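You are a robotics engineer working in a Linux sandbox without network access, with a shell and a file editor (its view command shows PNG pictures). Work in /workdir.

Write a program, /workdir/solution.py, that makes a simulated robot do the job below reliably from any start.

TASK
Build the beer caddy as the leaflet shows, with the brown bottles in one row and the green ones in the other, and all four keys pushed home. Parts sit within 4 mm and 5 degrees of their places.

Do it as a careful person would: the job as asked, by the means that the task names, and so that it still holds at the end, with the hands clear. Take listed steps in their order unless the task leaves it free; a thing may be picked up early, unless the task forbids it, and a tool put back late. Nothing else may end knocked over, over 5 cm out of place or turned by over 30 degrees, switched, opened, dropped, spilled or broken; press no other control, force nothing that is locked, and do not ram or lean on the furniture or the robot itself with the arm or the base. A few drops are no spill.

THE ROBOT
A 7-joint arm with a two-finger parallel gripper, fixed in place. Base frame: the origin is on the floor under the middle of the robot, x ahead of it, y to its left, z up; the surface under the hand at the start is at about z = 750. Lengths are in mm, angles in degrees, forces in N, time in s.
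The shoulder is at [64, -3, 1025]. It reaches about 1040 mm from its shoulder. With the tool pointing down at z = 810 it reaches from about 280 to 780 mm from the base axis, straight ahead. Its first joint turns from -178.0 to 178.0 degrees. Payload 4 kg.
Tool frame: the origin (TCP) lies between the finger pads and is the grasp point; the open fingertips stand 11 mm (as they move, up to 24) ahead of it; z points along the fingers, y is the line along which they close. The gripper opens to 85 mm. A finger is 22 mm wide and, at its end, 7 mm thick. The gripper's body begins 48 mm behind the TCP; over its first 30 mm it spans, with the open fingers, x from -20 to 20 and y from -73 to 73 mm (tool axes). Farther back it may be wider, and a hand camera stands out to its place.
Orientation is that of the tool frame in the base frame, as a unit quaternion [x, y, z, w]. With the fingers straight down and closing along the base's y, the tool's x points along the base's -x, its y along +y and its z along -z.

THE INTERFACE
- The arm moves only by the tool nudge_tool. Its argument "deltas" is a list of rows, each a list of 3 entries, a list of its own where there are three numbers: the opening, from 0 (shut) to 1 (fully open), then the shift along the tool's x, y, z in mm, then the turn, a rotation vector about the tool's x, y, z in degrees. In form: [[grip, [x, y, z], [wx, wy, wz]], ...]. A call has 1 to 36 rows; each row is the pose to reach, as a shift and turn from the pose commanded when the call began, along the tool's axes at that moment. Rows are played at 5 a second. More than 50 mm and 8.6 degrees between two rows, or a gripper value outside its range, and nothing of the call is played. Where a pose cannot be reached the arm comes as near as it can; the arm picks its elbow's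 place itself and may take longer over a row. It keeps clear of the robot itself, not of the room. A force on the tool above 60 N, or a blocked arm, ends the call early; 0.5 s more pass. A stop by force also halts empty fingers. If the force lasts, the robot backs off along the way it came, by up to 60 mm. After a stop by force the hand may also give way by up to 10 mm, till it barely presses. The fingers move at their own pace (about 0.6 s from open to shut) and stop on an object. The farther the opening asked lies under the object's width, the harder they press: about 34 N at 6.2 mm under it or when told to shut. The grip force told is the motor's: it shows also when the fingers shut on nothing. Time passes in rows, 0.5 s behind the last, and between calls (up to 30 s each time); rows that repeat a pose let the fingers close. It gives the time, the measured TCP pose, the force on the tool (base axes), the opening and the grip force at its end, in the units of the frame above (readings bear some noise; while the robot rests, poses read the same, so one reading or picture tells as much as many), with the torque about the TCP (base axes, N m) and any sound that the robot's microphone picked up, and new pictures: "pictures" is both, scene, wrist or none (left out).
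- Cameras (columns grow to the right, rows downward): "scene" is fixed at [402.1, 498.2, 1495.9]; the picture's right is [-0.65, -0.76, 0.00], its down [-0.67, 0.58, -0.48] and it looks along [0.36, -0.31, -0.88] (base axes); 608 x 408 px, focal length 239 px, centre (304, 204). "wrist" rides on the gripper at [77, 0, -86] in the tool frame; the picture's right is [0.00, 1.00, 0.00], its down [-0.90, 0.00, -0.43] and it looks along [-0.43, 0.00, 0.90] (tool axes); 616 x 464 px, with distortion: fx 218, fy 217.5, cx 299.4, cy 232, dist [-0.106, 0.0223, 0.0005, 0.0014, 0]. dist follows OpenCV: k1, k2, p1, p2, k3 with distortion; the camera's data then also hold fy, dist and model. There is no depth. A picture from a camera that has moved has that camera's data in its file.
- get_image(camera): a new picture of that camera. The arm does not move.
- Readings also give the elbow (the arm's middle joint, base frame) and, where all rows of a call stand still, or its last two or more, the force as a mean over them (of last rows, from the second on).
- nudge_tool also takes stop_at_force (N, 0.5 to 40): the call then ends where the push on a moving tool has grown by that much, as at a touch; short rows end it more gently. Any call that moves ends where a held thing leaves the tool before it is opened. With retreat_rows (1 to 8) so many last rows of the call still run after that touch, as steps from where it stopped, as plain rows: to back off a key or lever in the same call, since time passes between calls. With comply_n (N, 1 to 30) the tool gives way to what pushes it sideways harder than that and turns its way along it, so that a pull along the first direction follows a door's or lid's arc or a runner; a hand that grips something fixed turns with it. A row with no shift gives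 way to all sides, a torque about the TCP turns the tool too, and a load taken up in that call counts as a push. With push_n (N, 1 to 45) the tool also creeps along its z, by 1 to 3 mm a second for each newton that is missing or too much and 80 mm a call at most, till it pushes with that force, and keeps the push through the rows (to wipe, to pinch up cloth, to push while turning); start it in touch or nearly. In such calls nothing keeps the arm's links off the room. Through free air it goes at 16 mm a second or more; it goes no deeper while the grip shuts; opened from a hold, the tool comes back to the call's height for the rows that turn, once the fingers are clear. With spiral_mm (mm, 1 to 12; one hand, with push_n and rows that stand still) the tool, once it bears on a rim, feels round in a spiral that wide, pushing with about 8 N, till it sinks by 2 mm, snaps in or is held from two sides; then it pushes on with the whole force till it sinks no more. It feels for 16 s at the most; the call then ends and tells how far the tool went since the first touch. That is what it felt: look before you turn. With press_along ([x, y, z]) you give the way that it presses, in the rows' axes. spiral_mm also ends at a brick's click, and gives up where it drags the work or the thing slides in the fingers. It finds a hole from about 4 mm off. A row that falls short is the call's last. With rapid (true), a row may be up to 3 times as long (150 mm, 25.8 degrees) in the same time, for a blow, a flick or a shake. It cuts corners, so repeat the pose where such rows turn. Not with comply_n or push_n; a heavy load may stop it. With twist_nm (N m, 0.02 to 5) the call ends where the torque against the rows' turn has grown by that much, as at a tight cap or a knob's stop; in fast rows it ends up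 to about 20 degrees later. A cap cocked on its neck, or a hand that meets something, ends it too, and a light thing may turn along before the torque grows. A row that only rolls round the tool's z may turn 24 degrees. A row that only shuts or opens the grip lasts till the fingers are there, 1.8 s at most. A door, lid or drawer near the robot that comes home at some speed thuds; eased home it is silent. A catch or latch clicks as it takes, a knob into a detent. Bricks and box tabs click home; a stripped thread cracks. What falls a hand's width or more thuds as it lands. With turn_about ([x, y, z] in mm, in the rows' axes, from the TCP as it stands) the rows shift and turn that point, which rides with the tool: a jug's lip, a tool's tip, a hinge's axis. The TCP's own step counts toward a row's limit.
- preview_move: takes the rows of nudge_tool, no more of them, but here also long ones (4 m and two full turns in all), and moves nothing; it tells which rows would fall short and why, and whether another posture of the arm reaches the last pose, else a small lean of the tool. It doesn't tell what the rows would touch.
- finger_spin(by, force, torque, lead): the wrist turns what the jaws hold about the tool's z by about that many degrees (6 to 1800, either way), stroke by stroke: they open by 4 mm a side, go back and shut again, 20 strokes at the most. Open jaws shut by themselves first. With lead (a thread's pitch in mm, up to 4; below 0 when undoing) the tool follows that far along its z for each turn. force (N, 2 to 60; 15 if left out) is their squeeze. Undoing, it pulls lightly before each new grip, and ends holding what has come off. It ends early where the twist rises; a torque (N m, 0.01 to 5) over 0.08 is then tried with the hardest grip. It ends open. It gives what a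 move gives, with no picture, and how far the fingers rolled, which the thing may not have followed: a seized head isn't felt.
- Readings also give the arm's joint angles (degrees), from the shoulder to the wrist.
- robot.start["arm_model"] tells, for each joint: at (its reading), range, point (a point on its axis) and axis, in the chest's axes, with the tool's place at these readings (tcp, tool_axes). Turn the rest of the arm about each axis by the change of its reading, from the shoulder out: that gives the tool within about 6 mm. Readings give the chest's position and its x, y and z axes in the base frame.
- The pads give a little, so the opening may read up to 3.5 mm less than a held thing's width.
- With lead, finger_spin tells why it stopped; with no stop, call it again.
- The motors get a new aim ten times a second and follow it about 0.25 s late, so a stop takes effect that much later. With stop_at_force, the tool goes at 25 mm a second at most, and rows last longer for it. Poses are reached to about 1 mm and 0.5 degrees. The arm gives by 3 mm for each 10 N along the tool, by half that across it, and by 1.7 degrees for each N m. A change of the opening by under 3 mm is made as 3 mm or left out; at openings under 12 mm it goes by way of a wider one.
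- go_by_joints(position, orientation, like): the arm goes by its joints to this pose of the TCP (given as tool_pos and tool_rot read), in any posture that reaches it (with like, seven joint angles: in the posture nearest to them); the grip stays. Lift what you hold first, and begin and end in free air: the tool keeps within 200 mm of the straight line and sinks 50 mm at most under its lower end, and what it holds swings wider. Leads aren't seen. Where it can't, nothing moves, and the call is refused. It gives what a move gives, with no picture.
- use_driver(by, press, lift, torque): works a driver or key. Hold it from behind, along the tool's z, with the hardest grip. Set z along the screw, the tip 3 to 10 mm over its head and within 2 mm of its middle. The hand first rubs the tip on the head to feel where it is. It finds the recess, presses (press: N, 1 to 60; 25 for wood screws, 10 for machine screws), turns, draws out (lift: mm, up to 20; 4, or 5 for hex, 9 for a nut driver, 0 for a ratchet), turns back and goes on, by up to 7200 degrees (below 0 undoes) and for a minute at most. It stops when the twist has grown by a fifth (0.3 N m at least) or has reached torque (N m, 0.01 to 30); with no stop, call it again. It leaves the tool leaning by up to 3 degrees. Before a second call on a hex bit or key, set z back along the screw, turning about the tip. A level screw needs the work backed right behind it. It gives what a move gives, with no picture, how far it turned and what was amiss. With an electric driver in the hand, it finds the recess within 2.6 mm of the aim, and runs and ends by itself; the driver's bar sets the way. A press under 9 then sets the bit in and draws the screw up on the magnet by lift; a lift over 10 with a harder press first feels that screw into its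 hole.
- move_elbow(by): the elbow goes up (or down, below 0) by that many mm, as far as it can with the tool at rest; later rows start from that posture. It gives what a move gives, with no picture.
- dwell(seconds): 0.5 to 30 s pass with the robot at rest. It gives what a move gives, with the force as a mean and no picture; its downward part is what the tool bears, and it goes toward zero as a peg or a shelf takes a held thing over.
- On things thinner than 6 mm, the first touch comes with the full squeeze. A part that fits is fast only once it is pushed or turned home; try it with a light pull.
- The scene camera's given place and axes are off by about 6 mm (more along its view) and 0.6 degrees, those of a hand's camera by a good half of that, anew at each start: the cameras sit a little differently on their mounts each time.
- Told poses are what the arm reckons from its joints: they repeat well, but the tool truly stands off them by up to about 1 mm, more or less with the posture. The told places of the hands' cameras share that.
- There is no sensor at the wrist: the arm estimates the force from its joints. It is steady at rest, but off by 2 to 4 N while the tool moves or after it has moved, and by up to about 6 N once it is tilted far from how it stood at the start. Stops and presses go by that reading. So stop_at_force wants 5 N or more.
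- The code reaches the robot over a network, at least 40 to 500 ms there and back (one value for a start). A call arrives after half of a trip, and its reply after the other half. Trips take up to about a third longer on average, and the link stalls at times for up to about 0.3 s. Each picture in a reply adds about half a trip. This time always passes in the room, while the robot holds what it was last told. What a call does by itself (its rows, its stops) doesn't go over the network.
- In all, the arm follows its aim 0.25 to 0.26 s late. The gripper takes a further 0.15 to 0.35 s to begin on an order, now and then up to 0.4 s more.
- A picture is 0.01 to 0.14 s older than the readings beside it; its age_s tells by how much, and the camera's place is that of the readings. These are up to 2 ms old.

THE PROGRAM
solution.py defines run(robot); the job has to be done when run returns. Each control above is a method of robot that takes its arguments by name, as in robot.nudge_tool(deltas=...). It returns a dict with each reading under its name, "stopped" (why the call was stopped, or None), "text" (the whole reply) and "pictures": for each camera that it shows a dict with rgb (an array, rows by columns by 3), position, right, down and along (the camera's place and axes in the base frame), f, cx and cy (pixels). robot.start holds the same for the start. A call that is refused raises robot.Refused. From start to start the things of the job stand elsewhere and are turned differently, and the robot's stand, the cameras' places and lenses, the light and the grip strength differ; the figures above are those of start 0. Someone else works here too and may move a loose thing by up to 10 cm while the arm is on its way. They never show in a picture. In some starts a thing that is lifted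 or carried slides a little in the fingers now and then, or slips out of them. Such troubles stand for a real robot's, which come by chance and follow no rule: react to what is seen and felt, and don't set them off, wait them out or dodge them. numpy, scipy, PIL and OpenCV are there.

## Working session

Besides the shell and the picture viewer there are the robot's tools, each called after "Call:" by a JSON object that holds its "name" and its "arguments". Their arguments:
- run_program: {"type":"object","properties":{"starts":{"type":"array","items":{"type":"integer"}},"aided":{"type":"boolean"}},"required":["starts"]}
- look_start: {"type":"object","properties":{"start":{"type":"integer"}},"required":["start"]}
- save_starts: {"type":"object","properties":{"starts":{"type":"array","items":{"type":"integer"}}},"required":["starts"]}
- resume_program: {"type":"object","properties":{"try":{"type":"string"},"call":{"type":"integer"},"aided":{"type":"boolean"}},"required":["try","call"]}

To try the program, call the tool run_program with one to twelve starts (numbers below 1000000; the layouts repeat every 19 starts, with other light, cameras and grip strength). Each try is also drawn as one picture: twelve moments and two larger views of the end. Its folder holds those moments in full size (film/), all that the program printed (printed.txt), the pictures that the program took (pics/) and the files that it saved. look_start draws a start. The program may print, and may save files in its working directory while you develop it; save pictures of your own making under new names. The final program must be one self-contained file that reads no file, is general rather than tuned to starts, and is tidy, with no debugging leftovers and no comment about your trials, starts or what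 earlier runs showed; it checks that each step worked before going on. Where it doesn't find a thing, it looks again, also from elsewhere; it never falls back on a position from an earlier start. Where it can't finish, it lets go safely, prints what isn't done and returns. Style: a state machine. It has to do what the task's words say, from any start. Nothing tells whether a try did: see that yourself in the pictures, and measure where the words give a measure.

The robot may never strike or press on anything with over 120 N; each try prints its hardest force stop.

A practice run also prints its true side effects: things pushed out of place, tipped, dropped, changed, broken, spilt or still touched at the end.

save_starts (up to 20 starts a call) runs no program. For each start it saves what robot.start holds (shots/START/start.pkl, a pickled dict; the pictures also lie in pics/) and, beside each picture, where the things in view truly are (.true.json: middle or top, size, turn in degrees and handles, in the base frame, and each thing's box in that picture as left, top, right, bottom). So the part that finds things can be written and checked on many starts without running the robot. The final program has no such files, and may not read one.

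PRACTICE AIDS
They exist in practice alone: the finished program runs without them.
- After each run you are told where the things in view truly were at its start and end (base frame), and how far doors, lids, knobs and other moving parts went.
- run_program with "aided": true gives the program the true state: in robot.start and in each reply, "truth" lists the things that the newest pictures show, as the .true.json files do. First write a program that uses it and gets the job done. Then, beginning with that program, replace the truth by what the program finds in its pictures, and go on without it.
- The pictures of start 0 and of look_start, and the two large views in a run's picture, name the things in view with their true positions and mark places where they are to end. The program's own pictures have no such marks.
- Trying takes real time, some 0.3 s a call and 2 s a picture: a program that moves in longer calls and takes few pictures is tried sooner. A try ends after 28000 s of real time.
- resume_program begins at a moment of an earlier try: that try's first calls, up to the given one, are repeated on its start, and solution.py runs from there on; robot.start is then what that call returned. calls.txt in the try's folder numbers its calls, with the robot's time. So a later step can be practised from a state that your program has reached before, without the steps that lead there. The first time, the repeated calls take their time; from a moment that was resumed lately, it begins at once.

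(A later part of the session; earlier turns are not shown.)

```bash
cd /workdir; cat src/e_find.py
```

```text
# ---------------------------------------------------------------- finding things

class Chart:
    """Level maps of the table's surroundings, as a set of views shows them."""

    def __init__(self, views, low=(190, -750), high=(1050, 750), cell=3.0):
        self.views, self.low, self.cell = views, np.array(low, float), cell
        self.grid = np.stack(np.meshgrid(np.arange(low[0], high[0], cell), np.arange(low[1], high[1], cell)), -1)
        self.maps = {}

    def level(self, colour, z):
        if (colour, z) not in self.maps:
            points = np.dstack([self.grid, np.full(self.grid.shape[:2], z)])
            self.maps[colour, z] = evidence(self.views, colour, points, 0.04 * len(self.views)).astype(np.float32)
        return self.maps[colour, z]

    def match(self, pattern, yaw=0.0):
        """The pattern's score at each cell. A pattern lists (colour, height, weight, points in x and y)."""
        score = 0.0
        for colour, z, weight, points in pattern:
            cells = np.round(points[:, :2] @ turn(z=yaw)[:2, :2].T / self.cell).astype(int)
            half = np.abs(cells).max()
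            kernel = np.zeros((2 * half + 1, 2 * half + 1), np.float32)
            np.add.at(kernel, (cells[:, 1] + half, cells[:, 0] + half), weight / len(cells))
            score = score + cv2.filter2D(self.level(colour, z), -1, kernel, borderType=cv2.BORDER_CONSTANT)
        return score

    def peaks(self, pattern, yaws=(0.0,), count=1, apart=40.0):
        """The best places of a pattern: (score, x, y, yaw)."""
        scores = np.array([self.match(pattern, yaw) for yaw in yaws])
        best, found = scores.max(0), []
        for _ in range(count):
            row, column = np.unravel_index(best.argmax(), best.shape)
            found.append((best[row, column], *self.grid[row, column], yaws[scores[:, row, column].argmax()]))
            best[norm(self.grid - self.grid[row, column]) < apart] = -9
        return found


def outline_pattern(colour, placed, z, base, rim=12.0):
    """The cut through some shapes at a height has the colour, and a rim round it hasn't."""
    points = box(np.arange(-200, 201, 3), np.arange(-200, 201, 3), [z])
    distance = np.min([shape.distance(carry(inv(T), points)) for shape, T in placed], 0)
    return [(colour, base + z, 1.0, points[distance < 0.1]),
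            (colour, base + z, -1.0, points[(distance > 3) & (distance < 3 + rim)])]


def carry_all(poses, points):
    return points @ poses[:, :3, :3].transpose(0, 2, 1) + poses[:, None, :3, 3]


def face_spots(centre, size, count):
    """Points spread over a box's faces, each with its share of the face as a vector along the face's normal."""
    steps = (np.arange(count) + 0.5) / count - 0.5
    spots = np.vstack([np.roll(box((-0.5, 0.5), steps, steps), axis, 1) for axis in range(3)])
    areas = np.repeat(np.diag(np.prod(size) / np.array(size)) / count ** 2, 2 * count ** 2, 0)
    return centre + spots * size, areas


KEY_HEAD = np.array([0.0, 0.0, 33.0])
KEY_FACES = [("orange", 1.0, *face_spots(KEY_HEAD, (14, 22, 22), 4)),
             ("shank", 0.5, *face_spots((0, 0, 10), (13, 9, 18), 2))]


def key_likeness(views, poses):
    """The area of a key's outline that has its colours, less the area that hasn't, in units of its head."""
    total, weight = 0.0, 0.1
    for view in views:
        sight = view.eye - carry(poses[0], KEY_HEAD)
        local = sight / norm(sight) @ poses[:, :3, :3]
        shown = sample(view.unmasked, view.pixels(carry(poses[0], KEY_FACES[0][2]))).mean() ** 2
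        for colour, worth, points, areas in KEY_FACES if shown > 0.1 else ():
            pixels = view.pixels(carry_all(poses, points))
            agreement = (2 * view.tint(colour, pixels) - 1) * sample(view.unmasked, pixels)
            total = total + shown * worth * np.sum(agreement * np.abs(local @ areas.T), 1) / 1100
        weight += shown
    return total / weight + np.zeros(len(poses))


def likeness(views, kind, poses):
    """For each pose of a part, how well its marks show their colours (0 to 1)."""
    poses = np.asarray(poses).reshape(-1, 4, 4)
    if kind is key_kind:
        return key_likeness(views, poses)
    total = 0.0
    for colour, points in kind.marks:
        total = total + evidence(views, colour, carry_all(poses, points)).mean(1) * len(points)
    return total / sum(len(points) for _, points in kind.marks)


def poses_from(values):
    poses = np.tile(np.eye(4), (len(values), 1, 1))
    poses[:, :3, :3], poses[:, :3, 3] = Rotation.from_rotvec(values[:, 3:], degrees=True).as_matrix(), values[:, :3]
    return poses


def settle(views, kind, pose, leeway, tries=150):
    """Varies a pose along and about the base axes till the part's colours agree best."""
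    pivot = shift(*carry(pose, KEY_HEAD if kind is key_kind else kind.shape.centre))
    chance = np.random.default_rng(0)
    mean, spread = np.zeros(6), np.array(leeway, float)
    for _ in range(5):
        values = mean + spread * chance.standard_normal((tries, 6))
        best = values[np.argsort(-likeness(views, kind, pivot @ poses_from(values) @ inv(pivot) @ pose))[:tries // 12]]
        mean, spread = best.mean(0), np.minimum(1.2 * best.std(0), spread)
    pose = pivot @ screw(mean) @ inv(pivot) @ pose
    return likeness(views, kind, pose)[0], pose


def fit_pose(views, placed, pose, leeway, others=(), reaches=(5, 3, 2, 2)):
    """Fits a rigid group of shapes by its edges, shifting and turning it along and about the base axes."""
    pivot = shift(*carry(pose @ placed[0][1], placed[0][0].centre))
    free = np.flatnonzero(leeway)

    def moved(values):
        full = np.zeros(6)
        full[free] = values
        return pivot @ screw(full) @ inv(pivot) @ pose

    fit = fit_edges(views, lambda values, _: [(shape, moved(values) @ T) for shape, T in placed],
                    np.array(leeway, float)[free], reaches, others, group=len(placed))
    fit.pose = moved(fit.values)
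    return fit


def level_leeway(mm, degrees):
    return mm, mm, 0, 0, 0, degrees


def alone(shape):
    return [(shape, np.eye(4))]


def calibrate(views, floor, reaches, others=()):
    """Finds the correction of the camera's place together with the floor's pose. Returns that pose."""
    def moved(values):
        return floor @ flat(values[6], values[7], 0, values[8])

    fit = fit_edges(views, lambda values, _: [(FLOOR, moved(values))], (5, 5, 5, 0.6, 0.6, 0.6, 5, 5, 4), reaches, others,
                    mount=lambda values: screw(values[:6]), start=np.r_[unscrew(views[0].camera.mount), 0, 0, 0])
    return moved(fit.values) if fit.share > 0.3 else None


def spot_floor(chart):
    score, x, y, yaw = chart.peaks(outline_pattern("wood", alone(FLOOR), 25, TABLE), np.arange(0, 180, 4))[0]
    return flat(x, y, TABLE, yaw) if score > 0.4 else None


def find_rack(chart):
    panels = [(kind.shape, T) for kind, T in RACK_SLOTS]
    pale = [(kind.shape, T) for kind, T in RACK_SLOTS if kind is not side_kind]
    base = TABLE + BOARD
    pattern = outline_pattern("bright", pale[:3], 50, base, 20) + outline_pattern("bright", pale[3:], 200, base, 30)
    pattern.append(("table", base, -1.0, box((-150, -135, 135, 150), np.arange(-190, 20, 10), [0])))
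    pattern.append(("table", base, 1.0, box((-175, 175), np.arange(-190, 60, 10), [0])))
    score, x, y, yaw = chart.peaks(pattern, np.arange(-45, 46, 3))[0]
    fit = fit_pose(chart.views, panels + alone(RACK), flat(x, y, base, yaw), level_leeway(5, 3), (), (6, 4, 3, 2))
    return fit.pose if score > 1.0 and fit.share > 0.35 else None


def find_tray(chart):
    base = TABLE + BOARD
    xs, ys = np.arange(-150, 151, 10), np.arange(-70, 181, 10)
    pattern = outline_pattern("wood", alone(Shape(TRAY.solids[1:5])), 23, base) + [
        ("table", base, -1.0, np.vstack([box(xs, (-72, 182), [0]), box((-150, 150), ys, [0])])),
        ("table", base, 1.0, np.vstack([box(xs, (-90, 200), [0]), box((-168, 168), ys, [0])]))]
    score, x, y, yaw = chart.peaks(pattern, np.arange(-45, 46, 3))[0]
    fit = fit_pose(chart.views, alone(TRAY), flat(x, y, base, yaw), level_leeway(4, 3), (), (4, 3, 2, 2))
    return fit.pose if score > 0.6 else None


def find_leaflet(chart):
    def band(z, xs):
        return box(xs, [LEAFLET_SLOPE * z], [0])

    wide = np.arange(-200, 201, 10)
    pattern = [("white", TABLE + 12, 1.0, band(12, wide)), ("white", TABLE, -1.0, box(wide, (-8, -16), [0])),
               ("white", TABLE + 220, 0.5, band(220, wide)), ("white", TABLE + 120, 1.0, band(120, (-202, -190, 190, 202))),
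               ("white", TABLE + 120, -1.0, band(120, (-230, -220, 220, 230)))]
    score, x, y, yaw = chart.peaks(pattern, np.arange(-140, -39, 2))[0]
    return flat(x, y, TABLE, yaw) if score > 1.0 else None


def find_table(chart):
    """The room over the table's top."""
    green = cv2.morphologyEx((chart.level("table", TABLE) > 0.6).astype(np.uint8), cv2.MORPH_OPEN, np.ones((7, 7)))
    outline = cv2.approxPolyDP(cv2.convexHull(cv2.findNonZero(green)), 1.0, True)[:, 0] * chart.cell + chart.low
    return Shape([np.array([(x, y, z) for x, y in outline for z in (0, 2 * TABLE)])])


def lying(kind, centre, yaw, roll=0.0):
    """A bottle or key on its side, with its head or neck along yaw."""
    return shift(*centre) @ turn(z=yaw) @ turn(y=90) @ turn(z=roll) @ shift(*-kind.shape.centre)


def refit_bottle(views, kind, pose, others=()):
    if tilt_of(pose) < 45:
        return fit_pose(views, alone(BOTTLE), pose, (4, 4, 0, 0, 0, 0), others, (4, 3, 2, 2))
    return fit_pose(views, alone(BOTTLE), pose, (5, 5, 4, 4, 4, 4), others, (6, 4, 3, 2))


def find_bottles(chart, world, kind, count):
    """Poses of up to `count` loose bottles of a kind, standing or lying."""
    (glass, _), (cap, _) = kind.marks
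    views, starts = chart.views, []
    standing = [(cap, TABLE + 195, 1.0, circle(7, 0)), (cap, TABLE + 195, -0.7, circle(24, 0)),
                (glass, TABLE + 150, 0.7, circle(6, 0)), (glass, TABLE + 70, 0.7, circle(15, 0))]
    for _, x, y, _ in chart.peaks(standing, count=count + 3):
        starts.append(settle(views, kind, shift(x, y, world.ground((x, y, 0))), (4, 4, 0, 0, 0, 0), tries=60)[1])
    on_its_side = outline_pattern(glass, [(BOTTLE, lying(kind, (0, 0, 0), 0))], 0, TABLE + 30)
    for _, x, y, yaw in chart.peaks(on_its_side, np.arange(0, 360, 10), 3, 70):
        starts.append(settle(views, kind, lying(kind, (x, y, world.ground((x, y, 0)) + 27.6), yaw), (3, 3, 3, 3, 3, 3))[1])
    offers = []
    for start in starts:
        fit = refit_bottle(views, kind, start)
        offers.append((likeness(views, kind, fit.pose)[0] * min(fit.share, fit.count / 250), fit.pose))
    found, axis = [], box([0], [0], np.arange(20, 181, 10))
    taken = [(t.shape, t.pose) for t in world.built()] + world.fixtures()
    for score, pose in sorted(offers, key=lambda offer: -offer[0]):
        free = all(shape.distance(carry(inv(T) @ pose, axis)).min() > 4 for shape, T in taken + found)
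        if score > 0.2 and free and len(found) < count:
            found.append((BOTTLE, pose))
    return [pose for _, pose in found]


def fit_key(views, world, head):
    """Tries the ways a key can rest near a point, and returns the best score and pose."""
    ground, offers = world.ground(head), []
    others = [(shape, T) for shape, T in world.bodies() if shape is not KEY]
    rests = [(np.eye(4), ground + 33, 180), (turn(y=90), ground + 7, 360), (turn(x=90), ground + 11, 360),
             (turn(x=180), ground + 11, 180)]
    if ground > TABLE and norm(carry(world.tray, SOCKETS)[:, :2] - head[:2]).min() < 12:
        rests[0] = np.eye(4), ground + SOCKET_TOP + 11, 180

    def offer(start, search, leeway, handicap):
        fit = fit_pose(views, alone(KEY), settle(views, key_kind, start, search)[1], leeway, others, (2, 1.5))
        sunk = max(0.0, TABLE - 1 - carry(fit.pose, KEY.corners)[:, 2].min())
        handicap += 0.03 * sunk + 0.15 * (fit.pose[2, 2] < -0.7)
        offers.append((0.7 * likeness(views, key_kind, fit.pose)[0] + 0.5 * fit.share - handicap, fit.pose))

    around, lump = box(np.arange(-14, 15, 2), np.arange(-14, 15, 2), [0]), box((-6, 6), (-6, 6), (-6, 6))
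    for rest, z, period in rests:
        spots = around + (head[0], head[1], z)
        x, y, _ = spots[(evidence(views, "orange", spots[:, None] + lump).mean(1) - 0.004 * norm(around)).argmax()]
        tried = [flat(x + dx, y + dy, z, yaw) @ rest @ shift(*-KEY_HEAD)
                 for yaw in range(0, period, 15) for dx in (-2, 0, 2) for dy in (-2, 0, 2)]
        offer(tried[likeness(views, key_kind, tried).argmax()], level_leeway(1.5, 8), level_leeway(1.5, 6), 0.0)
    for _, start in sorted(offers, key=lambda offer: -offer[0])[:3]:
        offer(start, (2, 2, 4, 15, 15, 15), (1.5, 1.5, 1.5, 6, 6, 6), 0.07)
    return max(offers, key=lambda offer: offer[0])


def find_keys(chart, world, count):
    """Poses of up to `count` loose keys."""
    offers = []
    for z in TABLE + np.arange(8, 45, 9):
        pattern = [("orange", z, 1.0, circle(4, 0, 6)), ("orange", z, -1.0, circle(21, 0, 16))]
        offers += [(score, np.array([x, y, z])) for score, x, y, _ in chart.peaks(pattern, count=8, apart=18)]
    found, tried = [], [carry(t.pose, KEY_HEAD) for t in world.built(key_kind)]
    for score, head in sorted(offers, key=lambda offer: -offer[0]):
        if score > 0.55 and all(norm((head - other) * (1, 1, 0.4)) > 17 for other in tried) and len(found) <= count:
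            fit, pose = fit_key(chart.views, world, head)
            if all(norm(carry(pose, KEY_HEAD) - other) > 12 for other in tried):
                found.append((score + fit, pose))
            tried += [head, carry(pose, KEY_HEAD)]
    return [pose for _, pose in sorted(found, key=lambda offer: -offer[0])[:count]]


def refit(views, world, thing):
    """Fits a loose part near its last pose. The fit's `found` tells whether the part is there."""
    others = world.bodies([thing])
    resting = np.abs(thing.pose[2, :3]).max() > 0.999
    if thing.kind in BOTTLES:
        fit = refit_bottle(views, thing.kind, thing.pose, others)
    elif thing.kind is key_kind:
        leeway = level_leeway(2, 5) if resting else (1.5, 1.5, 1, 3, 3, 3)
        fit = fit_pose(views, alone(KEY), thing.pose, leeway, others, (4, 3, 2, 2))
    else:
        leeway = level_leeway(3, 1.5) if resting else (2, 2, 1, 1, 1, 1)
        fit = fit_pose(views, alone(thing.shape), thing.pose, leeway, others, (6, 4, 3, 2))
    fit.found = fit.share > (0.4 if thing.kind in BOTTLES else 0.5) and fit.count > 12
    return fit


class Sighting:
    """The edges of a held part, just where a picture shows them, in the tool's frame. It serves as a shape in fits."""
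    centre, radius = np.zeros(3), -np.inf

    def __init__(self, view, shape, held, others):
        fit = fit_edges([view], lambda values, _: [(shape, view.tool @ screw(values) @ held)],
                        (1, 0.5, 1, 0.3, 0.7, 0.5), (4, 3, 2), others)
        pose = view.tool @ screw(fit.values) @ held
        points, ways = shape.edges(carry(inv(pose), view.eye))
        points, ways = carry(pose, points), ways @ pose[:3, :3].T
        pixels, _, contrast = find_edges(view, points, ways, 2.0)
        shown = view.sees(points, [(shape, pose)] + others) & (contrast > 7)
        points = view.eye + view.rays(pixels) * norm(points - view.eye)[:, None]
        self.points, self.ways = carry(inv(view.tool), points[shown]), ways[shown] @ view.tool[:3, :3]

    def edges(self, eye):
        return self.points, self.ways

    def move(self, change):
        self.points, self.ways = carry(change, self.points), self.ways @ change[:3, :3].T


def fit_slide(view, sighting, kind, held, width):
    """Whether a part has slid down and swivelled between the pads since it was sighted. The fit's `change` is that
    move in the tool's frame, or None. The edges that run from pad to pad tell most. A bottle that swivels shows
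    rims that were hidden."""
    down = -view.tool[2, :3]
    pads = shift(z=fingertip(width) - 11) @ turn(y=np.degrees(np.arctan2(down[0], down[2])))
    aside = 2.0 if kind in BOTTLES + (key_kind,) else 0.6
    placed = alone(sighting) + [(LABELLED_BOTTLE, held)] * (kind in BOTTLES)

    def fit_from(slide, swivel, leeway):
        def change(values):
            return pads @ screw(values + (0, 0, slide, 0, swivel, 0)) @ inv(pads)

        fit = fit_edges([view], lambda values, _: [(shape, view.tool @ change(values) @ T) for shape, T in placed],
                        leeway, (5, 3, 2, 1.5))
        fit.change = change(fit.values)
        weights = 1 + 3 * (np.abs(fit.ways @ view.tool[:3, 1]) > (0.8 if kind in BOTTLES else 0.95))
        fit.merit = (np.sum((fit.borne_out - 0.4) * weights) / np.sqrt(len(placed) ** 2 * len(sighting.points) + 1)
                     - slide / 40 - abs(swivel) / 30 - 0.3 * max(0, -1 - slide - fit.values[2]))
        return fit

    still = fit_from(0, 0, (0.7, 0.4, 0.7, 0.2, 0.3, 0.2))
    still.change = None
    still.merit += 1.5
    slid = [fit_from(slide, sign * swivel, (aside, 0.3, 3, 0.3, 2.5, 0.3))
            for slide in (0, 4, 8, 12, 17) for swivel in (0, 3, 6, 9, 13, 17, 21) for sign in (1, -1)[:1 + (swivel > 0)]]
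    return max([still] + slid, key=lambda fit: fit.merit)


def fit_with_caddy(views, world, thing, place, leeway, starts=((0, 0, 0, 0, 0, 0),), pushes=()):
    """Fits six values of a part, whose pose is place(values, view, caddy, sway), together with the caddy's pose, the
    handle's sway and the lean of each end. Of several starts for the part, and for how far the caddy was pushed
    along its length, the one that the pictures bear out best wins."""
    built = [t for t in world.built() if t is not thing and t.kind not in BOTTLES]
    ends, others = world.built(end_kind), world.bodies(built + [thing])

    def caddy(values):
        return levelled(world.floor.pose) @ flat(*values[6:10]), world.sway + values[10]

    def layout(values, view):
        pose, sway = caddy(values)
        leans = {end: turn(x=lean) for end, lean in zip(ends, values[11:])}
        return [(thing.shape, place(values[:6], view, pose, sway))] + [
            (t.shape, pose @ swayed(t.seat, sway) @ leans.get(t, np.eye(4))) for t in built]

    def fit_from(part, push=0, sway=0):
        start = np.r_[part, push, 0, 0, 0, sway, np.zeros(len(ends))]
        fit = fit_edges(views, lambda values, view: layout(values + start, view),
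                        np.r_[leeway, 3, 3, 0.5, 1.5, 2, [0.3] * len(ends)], (6, 4, 3, 2, 2), others)
        fit.values = fit.values + start
        fit.caddy, fit.sway = caddy(fit.values)
        fit.merit -= (5 + norm(start)) * start.any()
        return fit

    fits = [fit_from(start) for start in starts] + [fit_from(starts[0], push) for push in pushes]
    if any(t.kind is handle_kind for t in built):
        fits += [fit_from(starts[0], 0, sway) for sway in (3, -3, 6, -6, 9, -9, 12, -12)]
    return max(fits, key=lambda fit: fit.merit)


def fit_hold(view, world, thing, held, leeway, pushes=()):
    """Fits a part's pose in the hand, close to where it is thought to be."""
    fit = fit_with_caddy([view], world, thing, lambda values, *_: view.tool @ screw(values) @ held,
                         leeway * np.array([1.5, 0.3, 1.2, 0.2, 0.6, 0.3]), pushes=pushes)
    fit.held = screw(fit.values[:6]) @ held
    return fit


def fit_seat(views, world, thing, along):
    """Fits how far a part is off its seat, in the caddy's axes; it may have stopped short on its way along a direction.
    The fit's `error` is that as a share of what the task allows."""
    def place(values, _, caddy, sway):
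        seat = swayed(thing.seat, world.sway if thing.kind is handle_kind else sway)
        pivot = shift(*carry(seat, thing.shape.centre))
        return caddy @ pivot @ screw(values) @ inv(pivot) @ seat

    shortfalls = (0, 3, -3, 6, -6, 10) if thing.kind is handle_kind else (0, 4, 8, 14, 22)
    starts = [np.r_[-short * along, 0, 0, 0] for short in shortfalls]
    starts += [np.array([0, -12.5 * side, -2.5, 27 * side, 0, 0]) for side in (1, -1) if thing.kind is long_kind]
    fit = fit_with_caddy(views, world, thing, place, (2, 2, 2, 1.5, 1.5, 1.5), starts)
    fit.pose = place(fit.values[:6], None, fit.caddy, fit.sway)
    fit.error = max(norm(fit.values[:3]) / 4, norm(fit.values[3:6]) / 5)
    if thing.kind is handle_kind:
        fit.error = max(norm(fit.values[1:3]) / 4, norm(fit.values[3:6]) / 3)
    return fit


def locate_caddy(chart, world):
    """Finds what is built so far, where it was or elsewhere."""
    placed = [(t.shape, swayed(t.seat, world.sway)) for t in world.built() if t.kind not in BOTTLES]
    others, before = world.bodies(world.things), world.floor.pose
    pattern = outline_pattern("wood", alone(FLOOR), 25, TABLE) if len(placed) < 5 else []
    for z in (100, 200) if len(placed) > 1 else ():
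        pattern += outline_pattern("bright", [(END, t.seat) for t in world.built(end_kind)], z, TABLE, 25)
    spots = chart.peaks(pattern, np.arange(0, 360 if len(placed) == 2 else 180, 4), 3)
    starts = [before] + [flat(x, y, TABLE, yaw + spin) for _, x, y, yaw in spots for spin in (0, 180)]
    fits = [fit_pose(chart.views, placed, T, level_leeway(4, 3), others, (8, 6, 4, 3, 2)) for T in starts
            if len(placed) == 1 or abs(wrap(yaw_of(T) - yaw_of(before))) < 90]
    best = max(fits, key=lambda fit: fit.share)
    if best.share > 0.3:
        world.set_caddy(min((best.pose @ spin for spin in floor_kind.symmetries),
                            key=lambda T: abs(wrap(yaw_of(T) - yaw_of(before)))))
    return best.share > 0.3


def find_panel(chart, world, thing):
    """The pose of a loose panel or of the handle, or None."""
    others = world.bodies([thing])
    fits = [fit_pose(chart.views, alone(thing.shape), thing.pose @ shift(x=x), level_leeway(2, 0.5), others, (3, 2, 2))
            for x in (0, 5, -5, 10, -10, 16, -16)]
    best = max(fits, key=lambda fit: fit.merit)
    return best.pose if best.share > 0.4 else None


def take_stock(chart, world):
    """Finds the loose bottles and keys anew."""
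    world.things = [t for t in world.things if t.seat is not None or t.kind not in BOTTLES + (key_kind,)]
    for kind in BOTTLES:
        world.things += [Thing(kind, T) for T in find_bottles(chart, world, kind, 3 - len(world.built(kind)))]
    hiding = [(t.shape, t.pose) for t in world.things if t.kind in BOTTLES]
    hiding += [(LEAFLET, world.leaflet)] * (world.leaflet is not None)
    uncovered = Chart([view.ignoring(hiding) for view in chart.views])
    world.things += [Thing(key_kind, T) for T in find_keys(uncovered, world, 4 - len(world.built(key_kind)))]
```

```bash
cd /workdir; cat src/f_arm.py
```

```text
# ---------------------------------------------------------------- the arm

SHOULDER = np.array([60.0, 0.0, 1025.0])
UPPER_ARM, FOREARM, HAND_LENGTH = 420.8, 314.3, 309.5
ROLL_LIMIT = 168.0
FULL_OPENING = 85.0


def joint_angles(T):
    """The joint angles of the elbow-up arm at a tool pose, and the room that it has to its reach (about degrees)."""
    wrist = T[:3, 3] - HAND_LENGTH * T[:3, 2] - SHOULDER
    reach = min((norm(wrist) - 242) / 2, (722 - norm(wrist)) / 2, (norm(wrist[:2]) - 150) / 2)
    span = np.clip(norm(wrist), 242, 722)
    bend = np.arccos((span ** 2 - UPPER_ARM ** 2 - FOREARM ** 2) / (2 * UPPER_ARM * FOREARM))
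    lean = np.arccos(wrist[2] / norm(wrist)) - np.arcsin(FOREARM * np.sin(bend) / span)
    R = (turn(z=bearing(wrist)) @ turn(y=np.degrees(lean + bend)))[:3, :3].T @ T[:3, :3] * (-1, -1, 1)
    return np.degrees([np.arctan2(wrist[1], wrist[0]), lean, 0.0, bend, -np.arctan2(R[1, 2], R[0, 2]),
                       np.arccos(np.clip(R[2, 2], -1, 1)), -np.arctan2(R[2, 1], -R[2, 0])]), reach


def posture(T):
    """For the elbow-up arm at a tool pose: room to its limits (about degrees), the last joint's angle, the elbow."""
    (swing, lean, _, _, twist, nod, roll), reach = joint_angles(T)
    swing, lean = np.radians([swing, lean])
    elbow = SHOULDER + UPPER_ARM * np.array([np.sin(lean) * np.cos(swing), np.sin(lean) * np.sin(swing), np.cos(lean)])
    return min(reach, 140 - abs(twist), nod - 10, 114 - nod), roll, elbow


def reach_room(poses, roll=None):
    """The least room to the arm's limits along some poses. Given the last joint's angle now, the first pose is the
    present one, and the way is only asked not to lead farther beyond a limit than that is."""
    least, allowance = 99.0, None
    for T in poses:
        room, angle, _ = posture(T)
        start = roll is not None and allowance is None
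        roll = angle if roll is None else roll + wrap(angle - roll)
        rooms = np.array([room, ROLL_LIMIT - abs(roll)])
        if allowance is None:
            allowance = np.maximum(0.0, 6.0 - rooms) * start
        least = min(least, np.min(rooms + allowance))
        if least < 0:
            break
    return least


def blend(A, B, fractions, winding=0):
    """Poses between A and B. The turn about the upright takes `winding` extra rounds."""
    change = Rotation.from_matrix(B[:3, :3] @ A[:3, :3].T).as_quat()
    roll = wrap(2 * np.degrees(np.arctan2(change[2], change[3]))) + 360 * winding
    rest = unscrew(inv(turn(z=roll) @ A) @ B)[3:]
    poses = []
    for f in fractions:
        T = turn(z=roll * f) @ A @ turn(*rest * f)
        T[:3, 3] = A[:3, 3] + f * (B[:3, 3] - A[:3, 3])
        poses.append(T)
    return poses


def leg(A, B, step=40.0, winding=0, degrees=8.0):
    """Evenly spaced poses from A (left out) to B, no farther apart than a row may be."""
    probe = blend(A, B, (0.0, 0.01), winding)
    angle = 100 * norm(unscrew(inv(probe[0]) @ probe[1])[3:])
    count = max(1, int(np.ceil(max(norm(B[:3, 3] - A[:3, 3]) / step, angle / degrees) - 1e-6)))
    return blend(A, B, np.arange(1, count + 1) / count, winding)


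def chain(poses, step):
    return poses[:1] + [T for A, B in zip(poses, poses[1:]) for T in leg(A, B, step)]


class Arm:
    """Moves the tool to poses in the base frame, and keeps the newest readings.

    Rows count from the commanded pose, which the robot doesn't tell; `aim` is a running estimate of it.
    """

    def __init__(self, robot):
        self.robot, self.camera = robot, Camera()
        self.opening = FULL_OPENING
        self.read(robot.start)
        self.forget_aim()
        self.camera.place = inv(self.pose) @ self.view().told

    def read(self, reply):
        self.reply = reply
        self.pose = shift(*reply["tool_pos"])
        self.pose[:3, :3] = Rotation.from_quat(reply["tool_rot"]).as_matrix()
        self.force = np.array(reply["ft_force"], float)
        self.width = float(reply["gripper_width"])
        self.roll = float(reply["joint angles"][-1])

    def forget_aim(self):
        self.aim, self.doubt = self.pose.copy(), np.array([3.0, 0.4]) ** 2

    def learn_aim(self):
        """Draws the estimate toward the measured pose; for a tool that touches nothing."""
        gain = self.doubt / (self.doubt + np.array([0.4, 0.08]) ** 2)
        self.aim = self.aim @ screw(np.repeat(gain, 3) * unscrew(inv(self.aim) @ self.pose))
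        self.doubt = (1 - gain) * self.doubt + np.array([0.15, 0.02]) ** 2

    def play(self, poses, opening=None, free=False, **options):
        """Plays the poses as rows. Returns False if the arm was stopped or fell short."""
        if opening is not None:
            self.opening = float(np.clip(opening, 0, FULL_OPENING))
        for first in range(0, len(poses), 36):
            batch = poses[first:first + 36]
            rows = [unscrew(inv(self.aim) @ T) for T in batch]
            self.read(self.robot.nudge_tool(
                deltas=[[self.opening / FULL_OPENING, row[:3].tolist(), row[3:].tolist()] for row in rows],
                pictures="none", **options))
            self.fell_short = "out of reach" in self.reply["text"]
            if self.reply["stopped"] or self.fell_short:
                self.forget_aim()
                return False
            self.doubt[0] += self.doubt[1] * np.radians(norm(rows[-1][:3])) ** 2
            self.aim = batch[-1].copy()
        if free:
            self.learn_aim()
        return True

    def move(self, *goals, step=40.0, **options):
        return self.play(chain([self.aim, *goals], step)[1:] + [goals[-1]], **options)

    def lift_elbow(self):
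        """The elbow sinks sideways as the hand rolls; this brings it back up."""
        sag = posture(self.pose)[2][2] - self.reply["elbow"][2]
        if sag > 35:
            self.read(self.robot.move_elbow(by=float(sag)))
            self.doubt += np.array([0.7, 0.1]) ** 2
            self.learn_aim()

    def face_forward(self):
        """The arm may stand with its first joint turned away and the upper arm bent back over it, which limits its reach."""
        goal = hand_pose(self.aim[:3, 3], bearing(self.aim[:3, 3]) - 90)
        angles = joint_angles(goal)[0]
        if abs(wrap(self.reply["joint angles"][0] - angles[0])) > 75:
            self.read(self.robot.go_by_joints(position=goal[:3, 3].tolist(), like=angles.tolist(),
                                              orientation=Rotation.from_matrix(goal[:3, :3]).as_quat().tolist()))
            self.forget_aim()

    def give(self, force):
        """How far the arm gives way to a force."""
        along = self.pose[:3, 2]
        return 0.15 * (force + along * (along @ force))

    def grip(self, opening):
        self.play([self.aim], opening)
        self.doubt[0] += 1.0

    def view(self):
        return View(self.robot.get_image(camera="wrist")["pictures"]["wrist"], self.camera, self.pose.copy(), self.width)
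```

```bash
cd /workdir; cat src/g_plan.py
```

```text
# ---------------------------------------------------------------- planning

STANDOFF = 50.0
LIFT = 45.0
FAR = 30.0
EYE = (77.0, 0.0, -86.0)


class Space:
    """The table and a list of bodies, to keep things clear of."""

    def __init__(self, bodies):
        self.bodies = [(shape, inv(T)) for shape, T in bodies]
        corners = [carry(T, shape.corners) for shape, T in bodies]
        self.low = np.array([c.min(0) for c in corners]).reshape(-1, 3)
        self.high = np.array([c.max(0) for c in corners]).reshape(-1, 3)

    def clearance(self, points, enough=FAR, table=True):
        """The least distance of the points from anything, up to `enough`."""
        low, high = points.min(0), points.max(0)
        least = min(enough, low[2] - TABLE) if table else enough
        for index in np.flatnonzero(np.all((self.low < high + least) & (self.high > low - least), 1)):
            shape, back = self.bodies[index]
            local = carry(back, points)
            near = np.all((local > shape.low - least) & (local < shape.high + least), 1)
            if near.any():
                least = min(least, shape.distance(local[near]).min())
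            if least < 0:
                break
        return least

    def hand_clearance(self, poses, opening, enough=FAR, least=0.0):
        """The hand's and the forearm's clearance along some poses; the search ends once it is under `least`."""
        for T in poses:
            enough = self.clearance(carry(T, hand_points(opening)), enough)
            if enough >= least and T[2, 3] - HAND_LENGTH * T[2, 2] < TABLE + 380:
                forearm = np.linspace(T[:3, 3] - HAND_LENGTH * T[:3, 2], posture(T)[2], 8)[:6]
                enough = self.clearance(forearm, enough + 75) - 75
            if enough < least:
                break
        return enough


class Step:
    """A part's way to where it is let go: in the caddy's frame if that is a seat, else in the base frame.

    The robot takes a look at way[-3], and the last leg is straight. `entries` are the distances from the way's end
    at which the part has to slip into something.
    """

    def __init__(self, kind, title, way, entries=(), seat=None, grasps=None):
        self.grasps = grasps or kind.grasps
        self.kind, self.title, self.way, self.entries, self.seat = kind, title, way, entries, seat
        self.along = (way[-1] - way[-2])[:3, 3] / norm((way[-1] - way[-2])[:3, 3])

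    def placed(self, caddy, sway=0.0):
        return self.way if self.seat is None else [caddy @ swayed(self.seat, sway) @ inv(self.seat) @ T for T in self.way]


def rest_step(kind, pose):
    return Step(kind, "set down the " + kind.name, [raised(pose, dz) for dz in (45, 18, 6, 0)])


def return_step(kind, pose):
    """Takes a part back to where it came from, which may be a slot."""
    return Step(kind, "put back the " + kind.name, [raised(pose, dz) for dz in (60, 34, 28, 0)], [22, 14])


def leaflet_jobs():
    """The jobs in the leaflet's order. Each is a list of alternative steps, of which one has to be done."""
    def seated(kind, title, way, entries, grasps=None):
        return Step(kind, title, way, entries, way[-1], grasps)

    def end(spin):
        way = [turn(z=spin) @ flat(x, 0, z, 90) for x, z in ((168, 62), (152, 12), (147, 0), (102, 0))]
        return [seated(end_kind, "end", way, [40])]

    def key(title, spin, z):
        seat = turn(z=spin) @ shift(115.4, 0, z - 22)
        return [seated(key_kind, title, [seat @ shift(x, 0, z) for x, z in ((22, 55), (3, 30), (0, 25), (0, 0))], [22])]

    def side(sign):
        way = [shift(0, sign * y, z) for y, z in ((90, 150), (67.5, 124), (67.5, 119), (67.5, 35))]
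        return [seated(side_kind, "side", way, [80, 40])]

    def short(x):
        """It leans away from the end and is let go a little early, which keeps the knuckles off the end."""
        leaning = shift(x, 0, 78) @ turn(y=-2.4 * np.sign(x)) @ shift(z=-78)
        way = [flat(0.3 * x, 0, z, 90) for z in (215, 135)] + [leaning @ flat(0, 0, z, 90) for z in (124, 119, 36)]
        return [Step(short_kind, "short divider", way, [79, 20], flat(x, 0, 26, 90))]

    def bottle(kind, x, y):
        way = [shift(0.5 * x, 1.3 * y, z) for z in (240, 135)] + [shift(x, y, z) for z in (124, 119, 26)]
        return [seated(kind, kind.name, way, [89, 60])]

    def handle(title, stations, entry, grasps):
        """It goes half way in, till it lies balanced in the first end, and is then taken anew between the ends."""
        return [seated(handle_kind, title, [turn(z=spin) @ shift(x, 0, 238.1) for x in stations], [entry], grasps)
                for spin in (0, 180)]

    long_way = [flat(0, 0, 285, 20), flat(0, 0, 50, 20), shift(z=36), shift(z=30), shift(z=21)]
    return ([end(0), end(180), key("floor key", 0, 26), key("floor key", 180, 26), side(1), side(-1),
             [seated(long_kind, "long divider", long_way, [5])], short(32.2), short(-32.2)]
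            + [bottle(kind, x, y) for kind, y in zip(BOTTLES, (33, -33)) for x in (65.6, -65.6, 0)]
            + [handle("handle into one end", (280, 254, 248, 102), 142, BEHIND_MIDDLE),
               handle("handle into the other end", (102, 50, 44, 0), 40, NEAR_TIP),
               key("handle key", 0, 254), key("handle key", 180, 254)])


def strain(poses, room, clearance, wanted):
    """What speaks against working at these tool poses."""
    lean = np.degrees(np.arccos(-poses[0][2, 2]))
    return (lean / 40) ** 2 + 3 * ramp(room, 35, 0) ** 2 + 4 * ramp(clearance, wanted, 1) ** 2


def nearest_first(pose, grasp, spins):
    """The symmetries under which the arm reaches a part, those with the most upright and relaxed hand first."""
    offers = []
    for spin in spins:
        T = pose @ spin @ grasp.hold
        room = reach_room([T]) if T[2, 2] < 0.05 else -1
        if room > 2:
            offers.append((strain([T], room, FAR, 9), spin))
    return sorted(offers, key=lambda offer: offer[0])


def best_hold(kind, way, grasp, space, spins, tight=None):
    """The best (cost, symmetry) for holding a part by a grasp along a way, and for the open hand at the way's end."""
    best = np.inf, None
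    tight = tight or (1.5 if kind in (key_kind, short_kind) else 2.5)
    for bound, spin in nearest_first(way[-1], grasp, spins):
        if bound >= best[0]:
            break
        held = [T @ spin @ grasp.hold for T in reversed(way)]
        away = [held[0] @ shift(z=-back) for back in np.linspace(0, STANDOFF, 5)]
        clearance = space.hand_clearance(away[:1], grasp.opening, 9, tight)
        room = reach_room(away[:0:-1] + held) if clearance >= tight else -1
        if room > 2:
            clearance = space.hand_clearance(away[1:], grasp.opening, clearance, tight)
            clearance = space.hand_clearance(held, grasp.width, clearance, tight)
            cost = strain(held, room, clearance, 3 * tight)
            if clearance >= tight and cost < best[0]:
                best = cost, spin
    return best


def lift_way(pose):
    """A loose part's way up from where it is, last pose first."""
    return [raised(pose, dz) for dz in (LIFT, 30, 15, 0)]


class Holds:
    """The grasps that work along a way, found as they are asked for. allowed(grasp, symmetry) rules some out."""

    def __init__(self, kind, way, space, allowed):
        self.kind, self.way, self.space, self.allowed, self.known = kind, way, space, allowed, {}

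    def __call__(self, grasp):
        if grasp not in self.known:
            spins = [spin for spin in self.kind.symmetries if self.allowed(grasp, spin)]
            self.known[grasp] = best_hold(self.kind, self.way, grasp, self.space, spins)
        return self.known[grasp]


def shared_grasp(places, bound=np.inf):
    """The cheapest (cost, grasp) that works at all of some places, given as Holds."""
    best = bound, None
    for grasp in sorted(places[0].kind.grasps, key=lambda g: g.cost):
        cost = grasp.cost
        if cost >= best[0]:
            break
        for holds in sorted(places, key=lambda holds: grasp not in holds.known):
            cost += holds(grasp)[0] if cost < best[0] else 0
        if cost < best[0]:
            best = cost, grasp
    return best


def step_holds(step, caddy, space):
    """A key goes in by a firm grasp, with the camera on the outer side, where it sees the hole."""
    def allowed(grasp, spin):
        if step.seat is not None and step.kind is key_kind:
            return not grasp.rough and carry(spin @ grasp.hold, EYE)[0] > 30
        return grasp in step.grasps

    return Holds(step.kind, chain(step.placed(caddy), 16), space, allowed)


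def on_bare_table(world, points):
    return world.table.distance(points).max() < -9


WORK_ZONE = Shape([box((-178, 178), (-92, 92), (0, 270)), box((-295, 295), (-72, 72), (80, 270))])


def within(zone, pose, things, margin=0.0):
    """The things that reach into a shape, or come that near to it."""
    space = Space([(zone, pose)])
    return [t for t in things if space.clearance(carry(t.pose, t.shape.surface), margin + 1, False) < margin]


def choose_site(world, jobs):
    """A place for the caddy at which the awkward steps can be done, with few things in the way."""
    movable = [t for t in world.loose() if t.kind in BOTTLES + (key_kind,)]
    bodies = world.bodies([world.floor] + movable)
    space, offers = Space(bodies), []
    plan = box(np.linspace(-165, 165, 34), np.linspace(-92, 92, 19), [12])
    middle = (carry(world.rack, (0, 66, 0))[1] + carry(world.tray, (0, -80, 0))[1]) / 2
    for x, y, yaw in box(range(370, 621, 25), middle + np.arange(-60, 61, 15), range(0, 180, 10)):
        site = flat(x, y, TABLE, yaw)
        across = abs(wrap(yaw - bearing((x, y)) - 90, 180))
        clearance = space.clearance(carry(site, plan), 30, False) if across < 65 else 0
        if clearance > 5 and on_bare_table(world, carry(site, plan)):
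            offers.append((2 * ramp(clearance, 30, 5) ** 2 + (across / 40) ** 2 + ((x - 490) / 120) ** 2
                           + 2 * len(within(WORK_ZONE, site, movable)), site))
    best, tried = (np.inf, None), 0
    for cost, site in sorted(offers, key=lambda offer: offer[0]):
        for index in (2, 3, 0, 1, 15, 17, 18):
            if cost < best[0]:
                built = [(FLOOR, site)] + [(job[0].kind.shape, site @ job[0].seat) for job in jobs[:index] if job is not jobs[15]]
                there = Space((bodies if index < 15 else world.fixtures()) + built)
                cost += min(shared_grasp([step_holds(step, site, there)])[0] for step in jobs[index])
        best = min(best, (cost, site), key=lambda offer: offer[0])
        tried += best[1] is not None
        if tried > 20:
            break
    return best[1]


class Transfer:
    """One move of a part. At both ends the tool's pose is the part's pose, times a symmetry, times the grasp.

    `home` is where the part came from, `origin` its seat there if it had one, and `exit` the first shift that frees it.
    """

    def __init__(self, thing, step, grasp, source, target):
        self.thing, self.step, self.grasp = thing, step, grasp
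        self.take, self.put = inv(thing.pose) @ source.way[-1] @ source(grasp)[1], target(grasp)[1]
        self.home, self.origin = None, None if step.seat is None else thing.seat
        self.exit = LIFT * UP * (self.origin is None)
        self.attempts = self.retakes = 0


def free_spots(world, thing, count=14):
    """Roomy places on the bare table, outside the work zone."""
    space = Space(world.bodies([thing]) + [(WORK_ZONE, world.site)])
    radius = 25 + thing.shape.radius / 2
    offers, ring = [], np.vstack([circle(r, z) for r in (0, radius) for z in (5, thing.shape.high[2] / 2)])
    for spot in box(range(280, 781, 25), range(-650, 651, 25), [TABLE]):
        if 330 < norm(spot[:2]) < 770 and on_bare_table(world, spot + ring):
            clearance = space.clearance(spot + ring, 100, False)
            if clearance > 0:
                offers.append((abs(norm(spot[:2]) - 540) / 150 + norm(spot - thing.middle) / 600 - clearance / 40, spot))
    spots = []
    for _, spot in sorted(offers, key=lambda offer: offer[0]):
        if len(spots) < count and all(norm(spot - other) > 65 for other in spots):
            spots.append(spot)
    return spots


def rest_steps(thing, spot):
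    """Steps that stand or lay a part down at a spot."""
    kind, steps = thing.kind, []
    rests = [(np.eye(4), 1 if kind in BOTTLES else 180)]
    if tilt_of(thing.pose) > 45 or kind is key_kind:
        rests += [(turn(y=90), 360)] * (kind in BOTTLES or kind is key_kind)
        rests += [(turn(x=90), 360)] * (kind not in BOTTLES and bool(abs(thing.pose[2, 1]) > 0.5))
    for rest, period in rests:
        corners = carry(rest, kind.shape.corners)
        centred = shift(*-carry(rest, kind.shape.centre)[:2], -corners[:, 2].min()) @ rest
        steps += [rest_step(kind, flat(*spot, bearing(spot) + yaw) @ centred) for yaw in range(0, period, 45)]
    return steps


def squared(thing):
    """The nearest pose in which a leaning part would rest on a face."""
    axis = np.abs(thing.pose[2, :3]).argmax()
    up = thing.pose[:3, axis] * np.sign(thing.pose[2, axis])
    about = np.cross(up, UP)
    pivot = shift(*thing.middle)
    return pivot @ turn(*about / max(norm(about), 1e-9) * np.degrees(np.arccos(min(up[2], 1)))) @ inv(pivot) @ thing.pose


def plan_transfer(world, things, steps, shunned=(), roughly=False):
    """The best move of one of the things along one of the steps; else a move to a stopover on the way there.

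    `shunned` lists (thing, grasp) that are not to be tried again. As a last resort, a leaning part is taken roughly,
    as if it rested on a face.
    """
    def first_move(source, goals, stopovers, depth, bound):
        best = bound, None
        for tried, group in enumerate(stopovers if depth else [goals]):
            for step, target in group:
                cost, grasp = shared_grasp([source, target], best[0])
                if grasp and depth:
                    cost += first_move(target, goals, [group], depth - 1, best[0] - cost)[0]
                if cost < best[0] - 1e-6:
                    best = cost, (step, grasp, source, target)
            if best[1] and tried > 3:
                break
        return best

    def options(thing):
        space, pose = Space(world.bodies([thing])), squared(thing) if roughly else thing.pose

        def targets(ways):
            return [(step, step_holds(step, world.floor.pose, space)) for step in ways
                    if step.seat is not None or space.clearance(carry(step.way[-1], thing.shape.surface), 9, False) > 3]

        source = Holds(thing.kind, lift_way(pose), space,
                       lambda grasp, _: (thing, grasp) not in shunned and grasp.rough >= roughly)
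        return source, targets(steps), functools.cache(lambda: [targets(rest_steps(thing, spot))
                                                                for spot in free_spots(world, thing)])

    known, best = {thing: options(thing) for thing in things}, (np.inf, None)
    for depth in range(3):
        for thing, (source, goals, stopovers) in known.items():
            cost, move = first_move(source, goals, stopovers() if depth else [], depth, best[0])
            if move:
                best = cost, Transfer(thing, *move)
        if best[1]:
            return best[1]
    return None if roughly else plan_transfer(world, things, steps, shunned, True)


def viewpoint(world, arm, thing, earlier, distances, pitches=(0, 25)):
    """A tool pose that shows a thing well, from another side than the earlier views."""
    space, others = Space(world.bodies()), world.bodies([thing])
    points = carry(thing.pose, thing.shape.surface[::len(thing.shape.surface) // 25])
    offers = []
    for heading, distance, pitch in itertools.product(range(0, 360, 30), distances, pitches):
        T = hand_pose(thing.middle, heading, pitch) @ shift(*-carry(arm.camera.place, distance * np.array([0, -0.2, 0.98])))
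        if reach_room([T]) > 8 and space.hand_clearance([T], FULL_OPENING, FAR, FAR) >= FAR:
            eye = carry(T, arm.camera.place[:3, 3])
            hidden = np.any([shape.hides(carry(inv(P), eye), carry(inv(P), points)) for shape, P in others], 0).mean()
            sight = (eye - thing.middle) / distance
            apart = min([1.0] + [norm(sight - (v.eye - thing.middle) / norm(v.eye - thing.middle)) for v in earlier])
            offers.append((6 * hidden + distance / 100 + abs(posture(T)[1] - arm.roll) / 120 - 4 * apart, T))
    return min(offers, key=lambda offer: offer[0])[1] if offers else None


def via_poses(ends, count):
    """Poses for a roadmap: above and behind its ends, and scattered over the way between them."""
    chance = np.random.default_rng(int(100 * np.abs(ends[0]).sum()) + count)
    for T in ends:
        yield from (raised(T, dz) for dz in (30, 65, 105, 145, 185, 230, 280))
        yield from (T @ shift(z=-back) for back in (30, 70))
    for _ in range(count):
        T, other = ends[::chance.choice((1, -1))]
        point = T[:3, 3] + chance.choice((0, 0, 1)) * chance.uniform() * (other[:3, 3] - T[:3, 3])
        wild = chance.uniform()
        point[:2] *= 1 + chance.uniform() * (470 / norm(point[:2]) - 1)
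        point += wild * chance.normal(0, 40, 3) + chance.uniform(20, 330) * UP
        upright = hand_pose(point, bearing(T[:3, 1]) - 90 + wild ** 2 * chance.normal(0, 90))
        outward = np.cross(point, UP) / norm(point[:2]) * wild * chance.uniform(0, 35)
        via = turn(*outward) @ blend(T, upright, [min(1.0, chance.uniform(0, 2))])[0]
        via[:3, 3] = point
        yield via


def roadmap_route(start, roll, goal, clearance, lowest, margin, count):
    """Searches a roadmap of about `count` poses for rows that keep a margin, or what there is of it near the ends.
    High ways are preferred."""
    def wanted(T):
        return min([margin] + [gap - 1.5 + 0.15 * norm(T[:2, 3] - end[:2, 3]) for end, gap in gaps])

    def clear(T):
        return clearance(T, wanted(T), wanted(T)) >= wanted(T)

    @functools.cache
    def stretch(i, j):
        for winding in (0, 1, -1):
            if reach_room([nodes[i]] + leg(nodes[i], nodes[j], 40, winding), rolls[i]) >= 0:
                poses = leg(nodes[i], nodes[j], 0.7 * margin, winding, margin / 5)
                if not all(map(clear, poses[2::4] + poses[0::4] + poses[1::2])):
                    return None
                pace = 16 + 24 * ramp(min(map(wanted, poses)), 5, 20)
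                return leg(nodes[i], nodes[j], pace, winding, 2 + pace / 7) + [nodes[j]]
        return None

    gaps = [(T, clearance(T, FAR, -np.inf)) for T in (start, goal)]
    nodes = [start, goal] + [T for T in via_poses((start, goal), count) if reach_room([T]) > 4 and clear(T)]
    rolls = [roll] + [posture(T)[1] for T in nodes[1:]]
    places = np.array([np.r_[T[:2, 3], 1.5 * angle, T[2, 3], 150 * T[:3, 2]] for T, angle in zip(nodes, rolls)])
    heights = np.array([lowest(T) for T in nodes])
    risk = 6 * ramp(np.minimum(heights[:, None], heights), TABLE + 295, TABLE + 50)
    lengths = 40 + norm(places[:, None] - places) + risk * np.maximum(norm(places[:, None, :3] - places[:, :3]) - 60, 0)
    for _ in range(4 * count):
        before, path = csgraph.dijkstra(lengths, indices=0, return_predecessors=True)[1], [1]
        while path[0] > 0:
            path.insert(0, int(before[path[0]]))
        if path[0] < 0:
            break
        blocked = next((pair for pair in zip(path, path[1:]) if stretch(*pair) is None), None)
        if blocked is None:
            return [T for pair in zip(path, path[1:]) for T in stretch(*pair)]
        lengths[blocked] = 0
    return None


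def route(start, roll, goal, space, opening, load=None):
    """Rows from one tool pose to another that keep the hand, and the points of its load, clear of everything."""
    def clearance(T, enough, least):
        enough = space.hand_clearance([T], opening, enough, least)
        return enough if load is None or enough < least else space.clearance(carry(T, load), enough)

    def lowest(T):
        return carry(T, hand_points(opening) if load is None else load)[:, 2].min()

    efforts = [(40, 50)] * (load is not None) + [(22, 60), (14, 120), (7, 200)]
    tries = (roadmap_route(start, roll, goal, clearance, lowest, *effort) for effort in efforts)
    return next(filter(None, tries), None)
```

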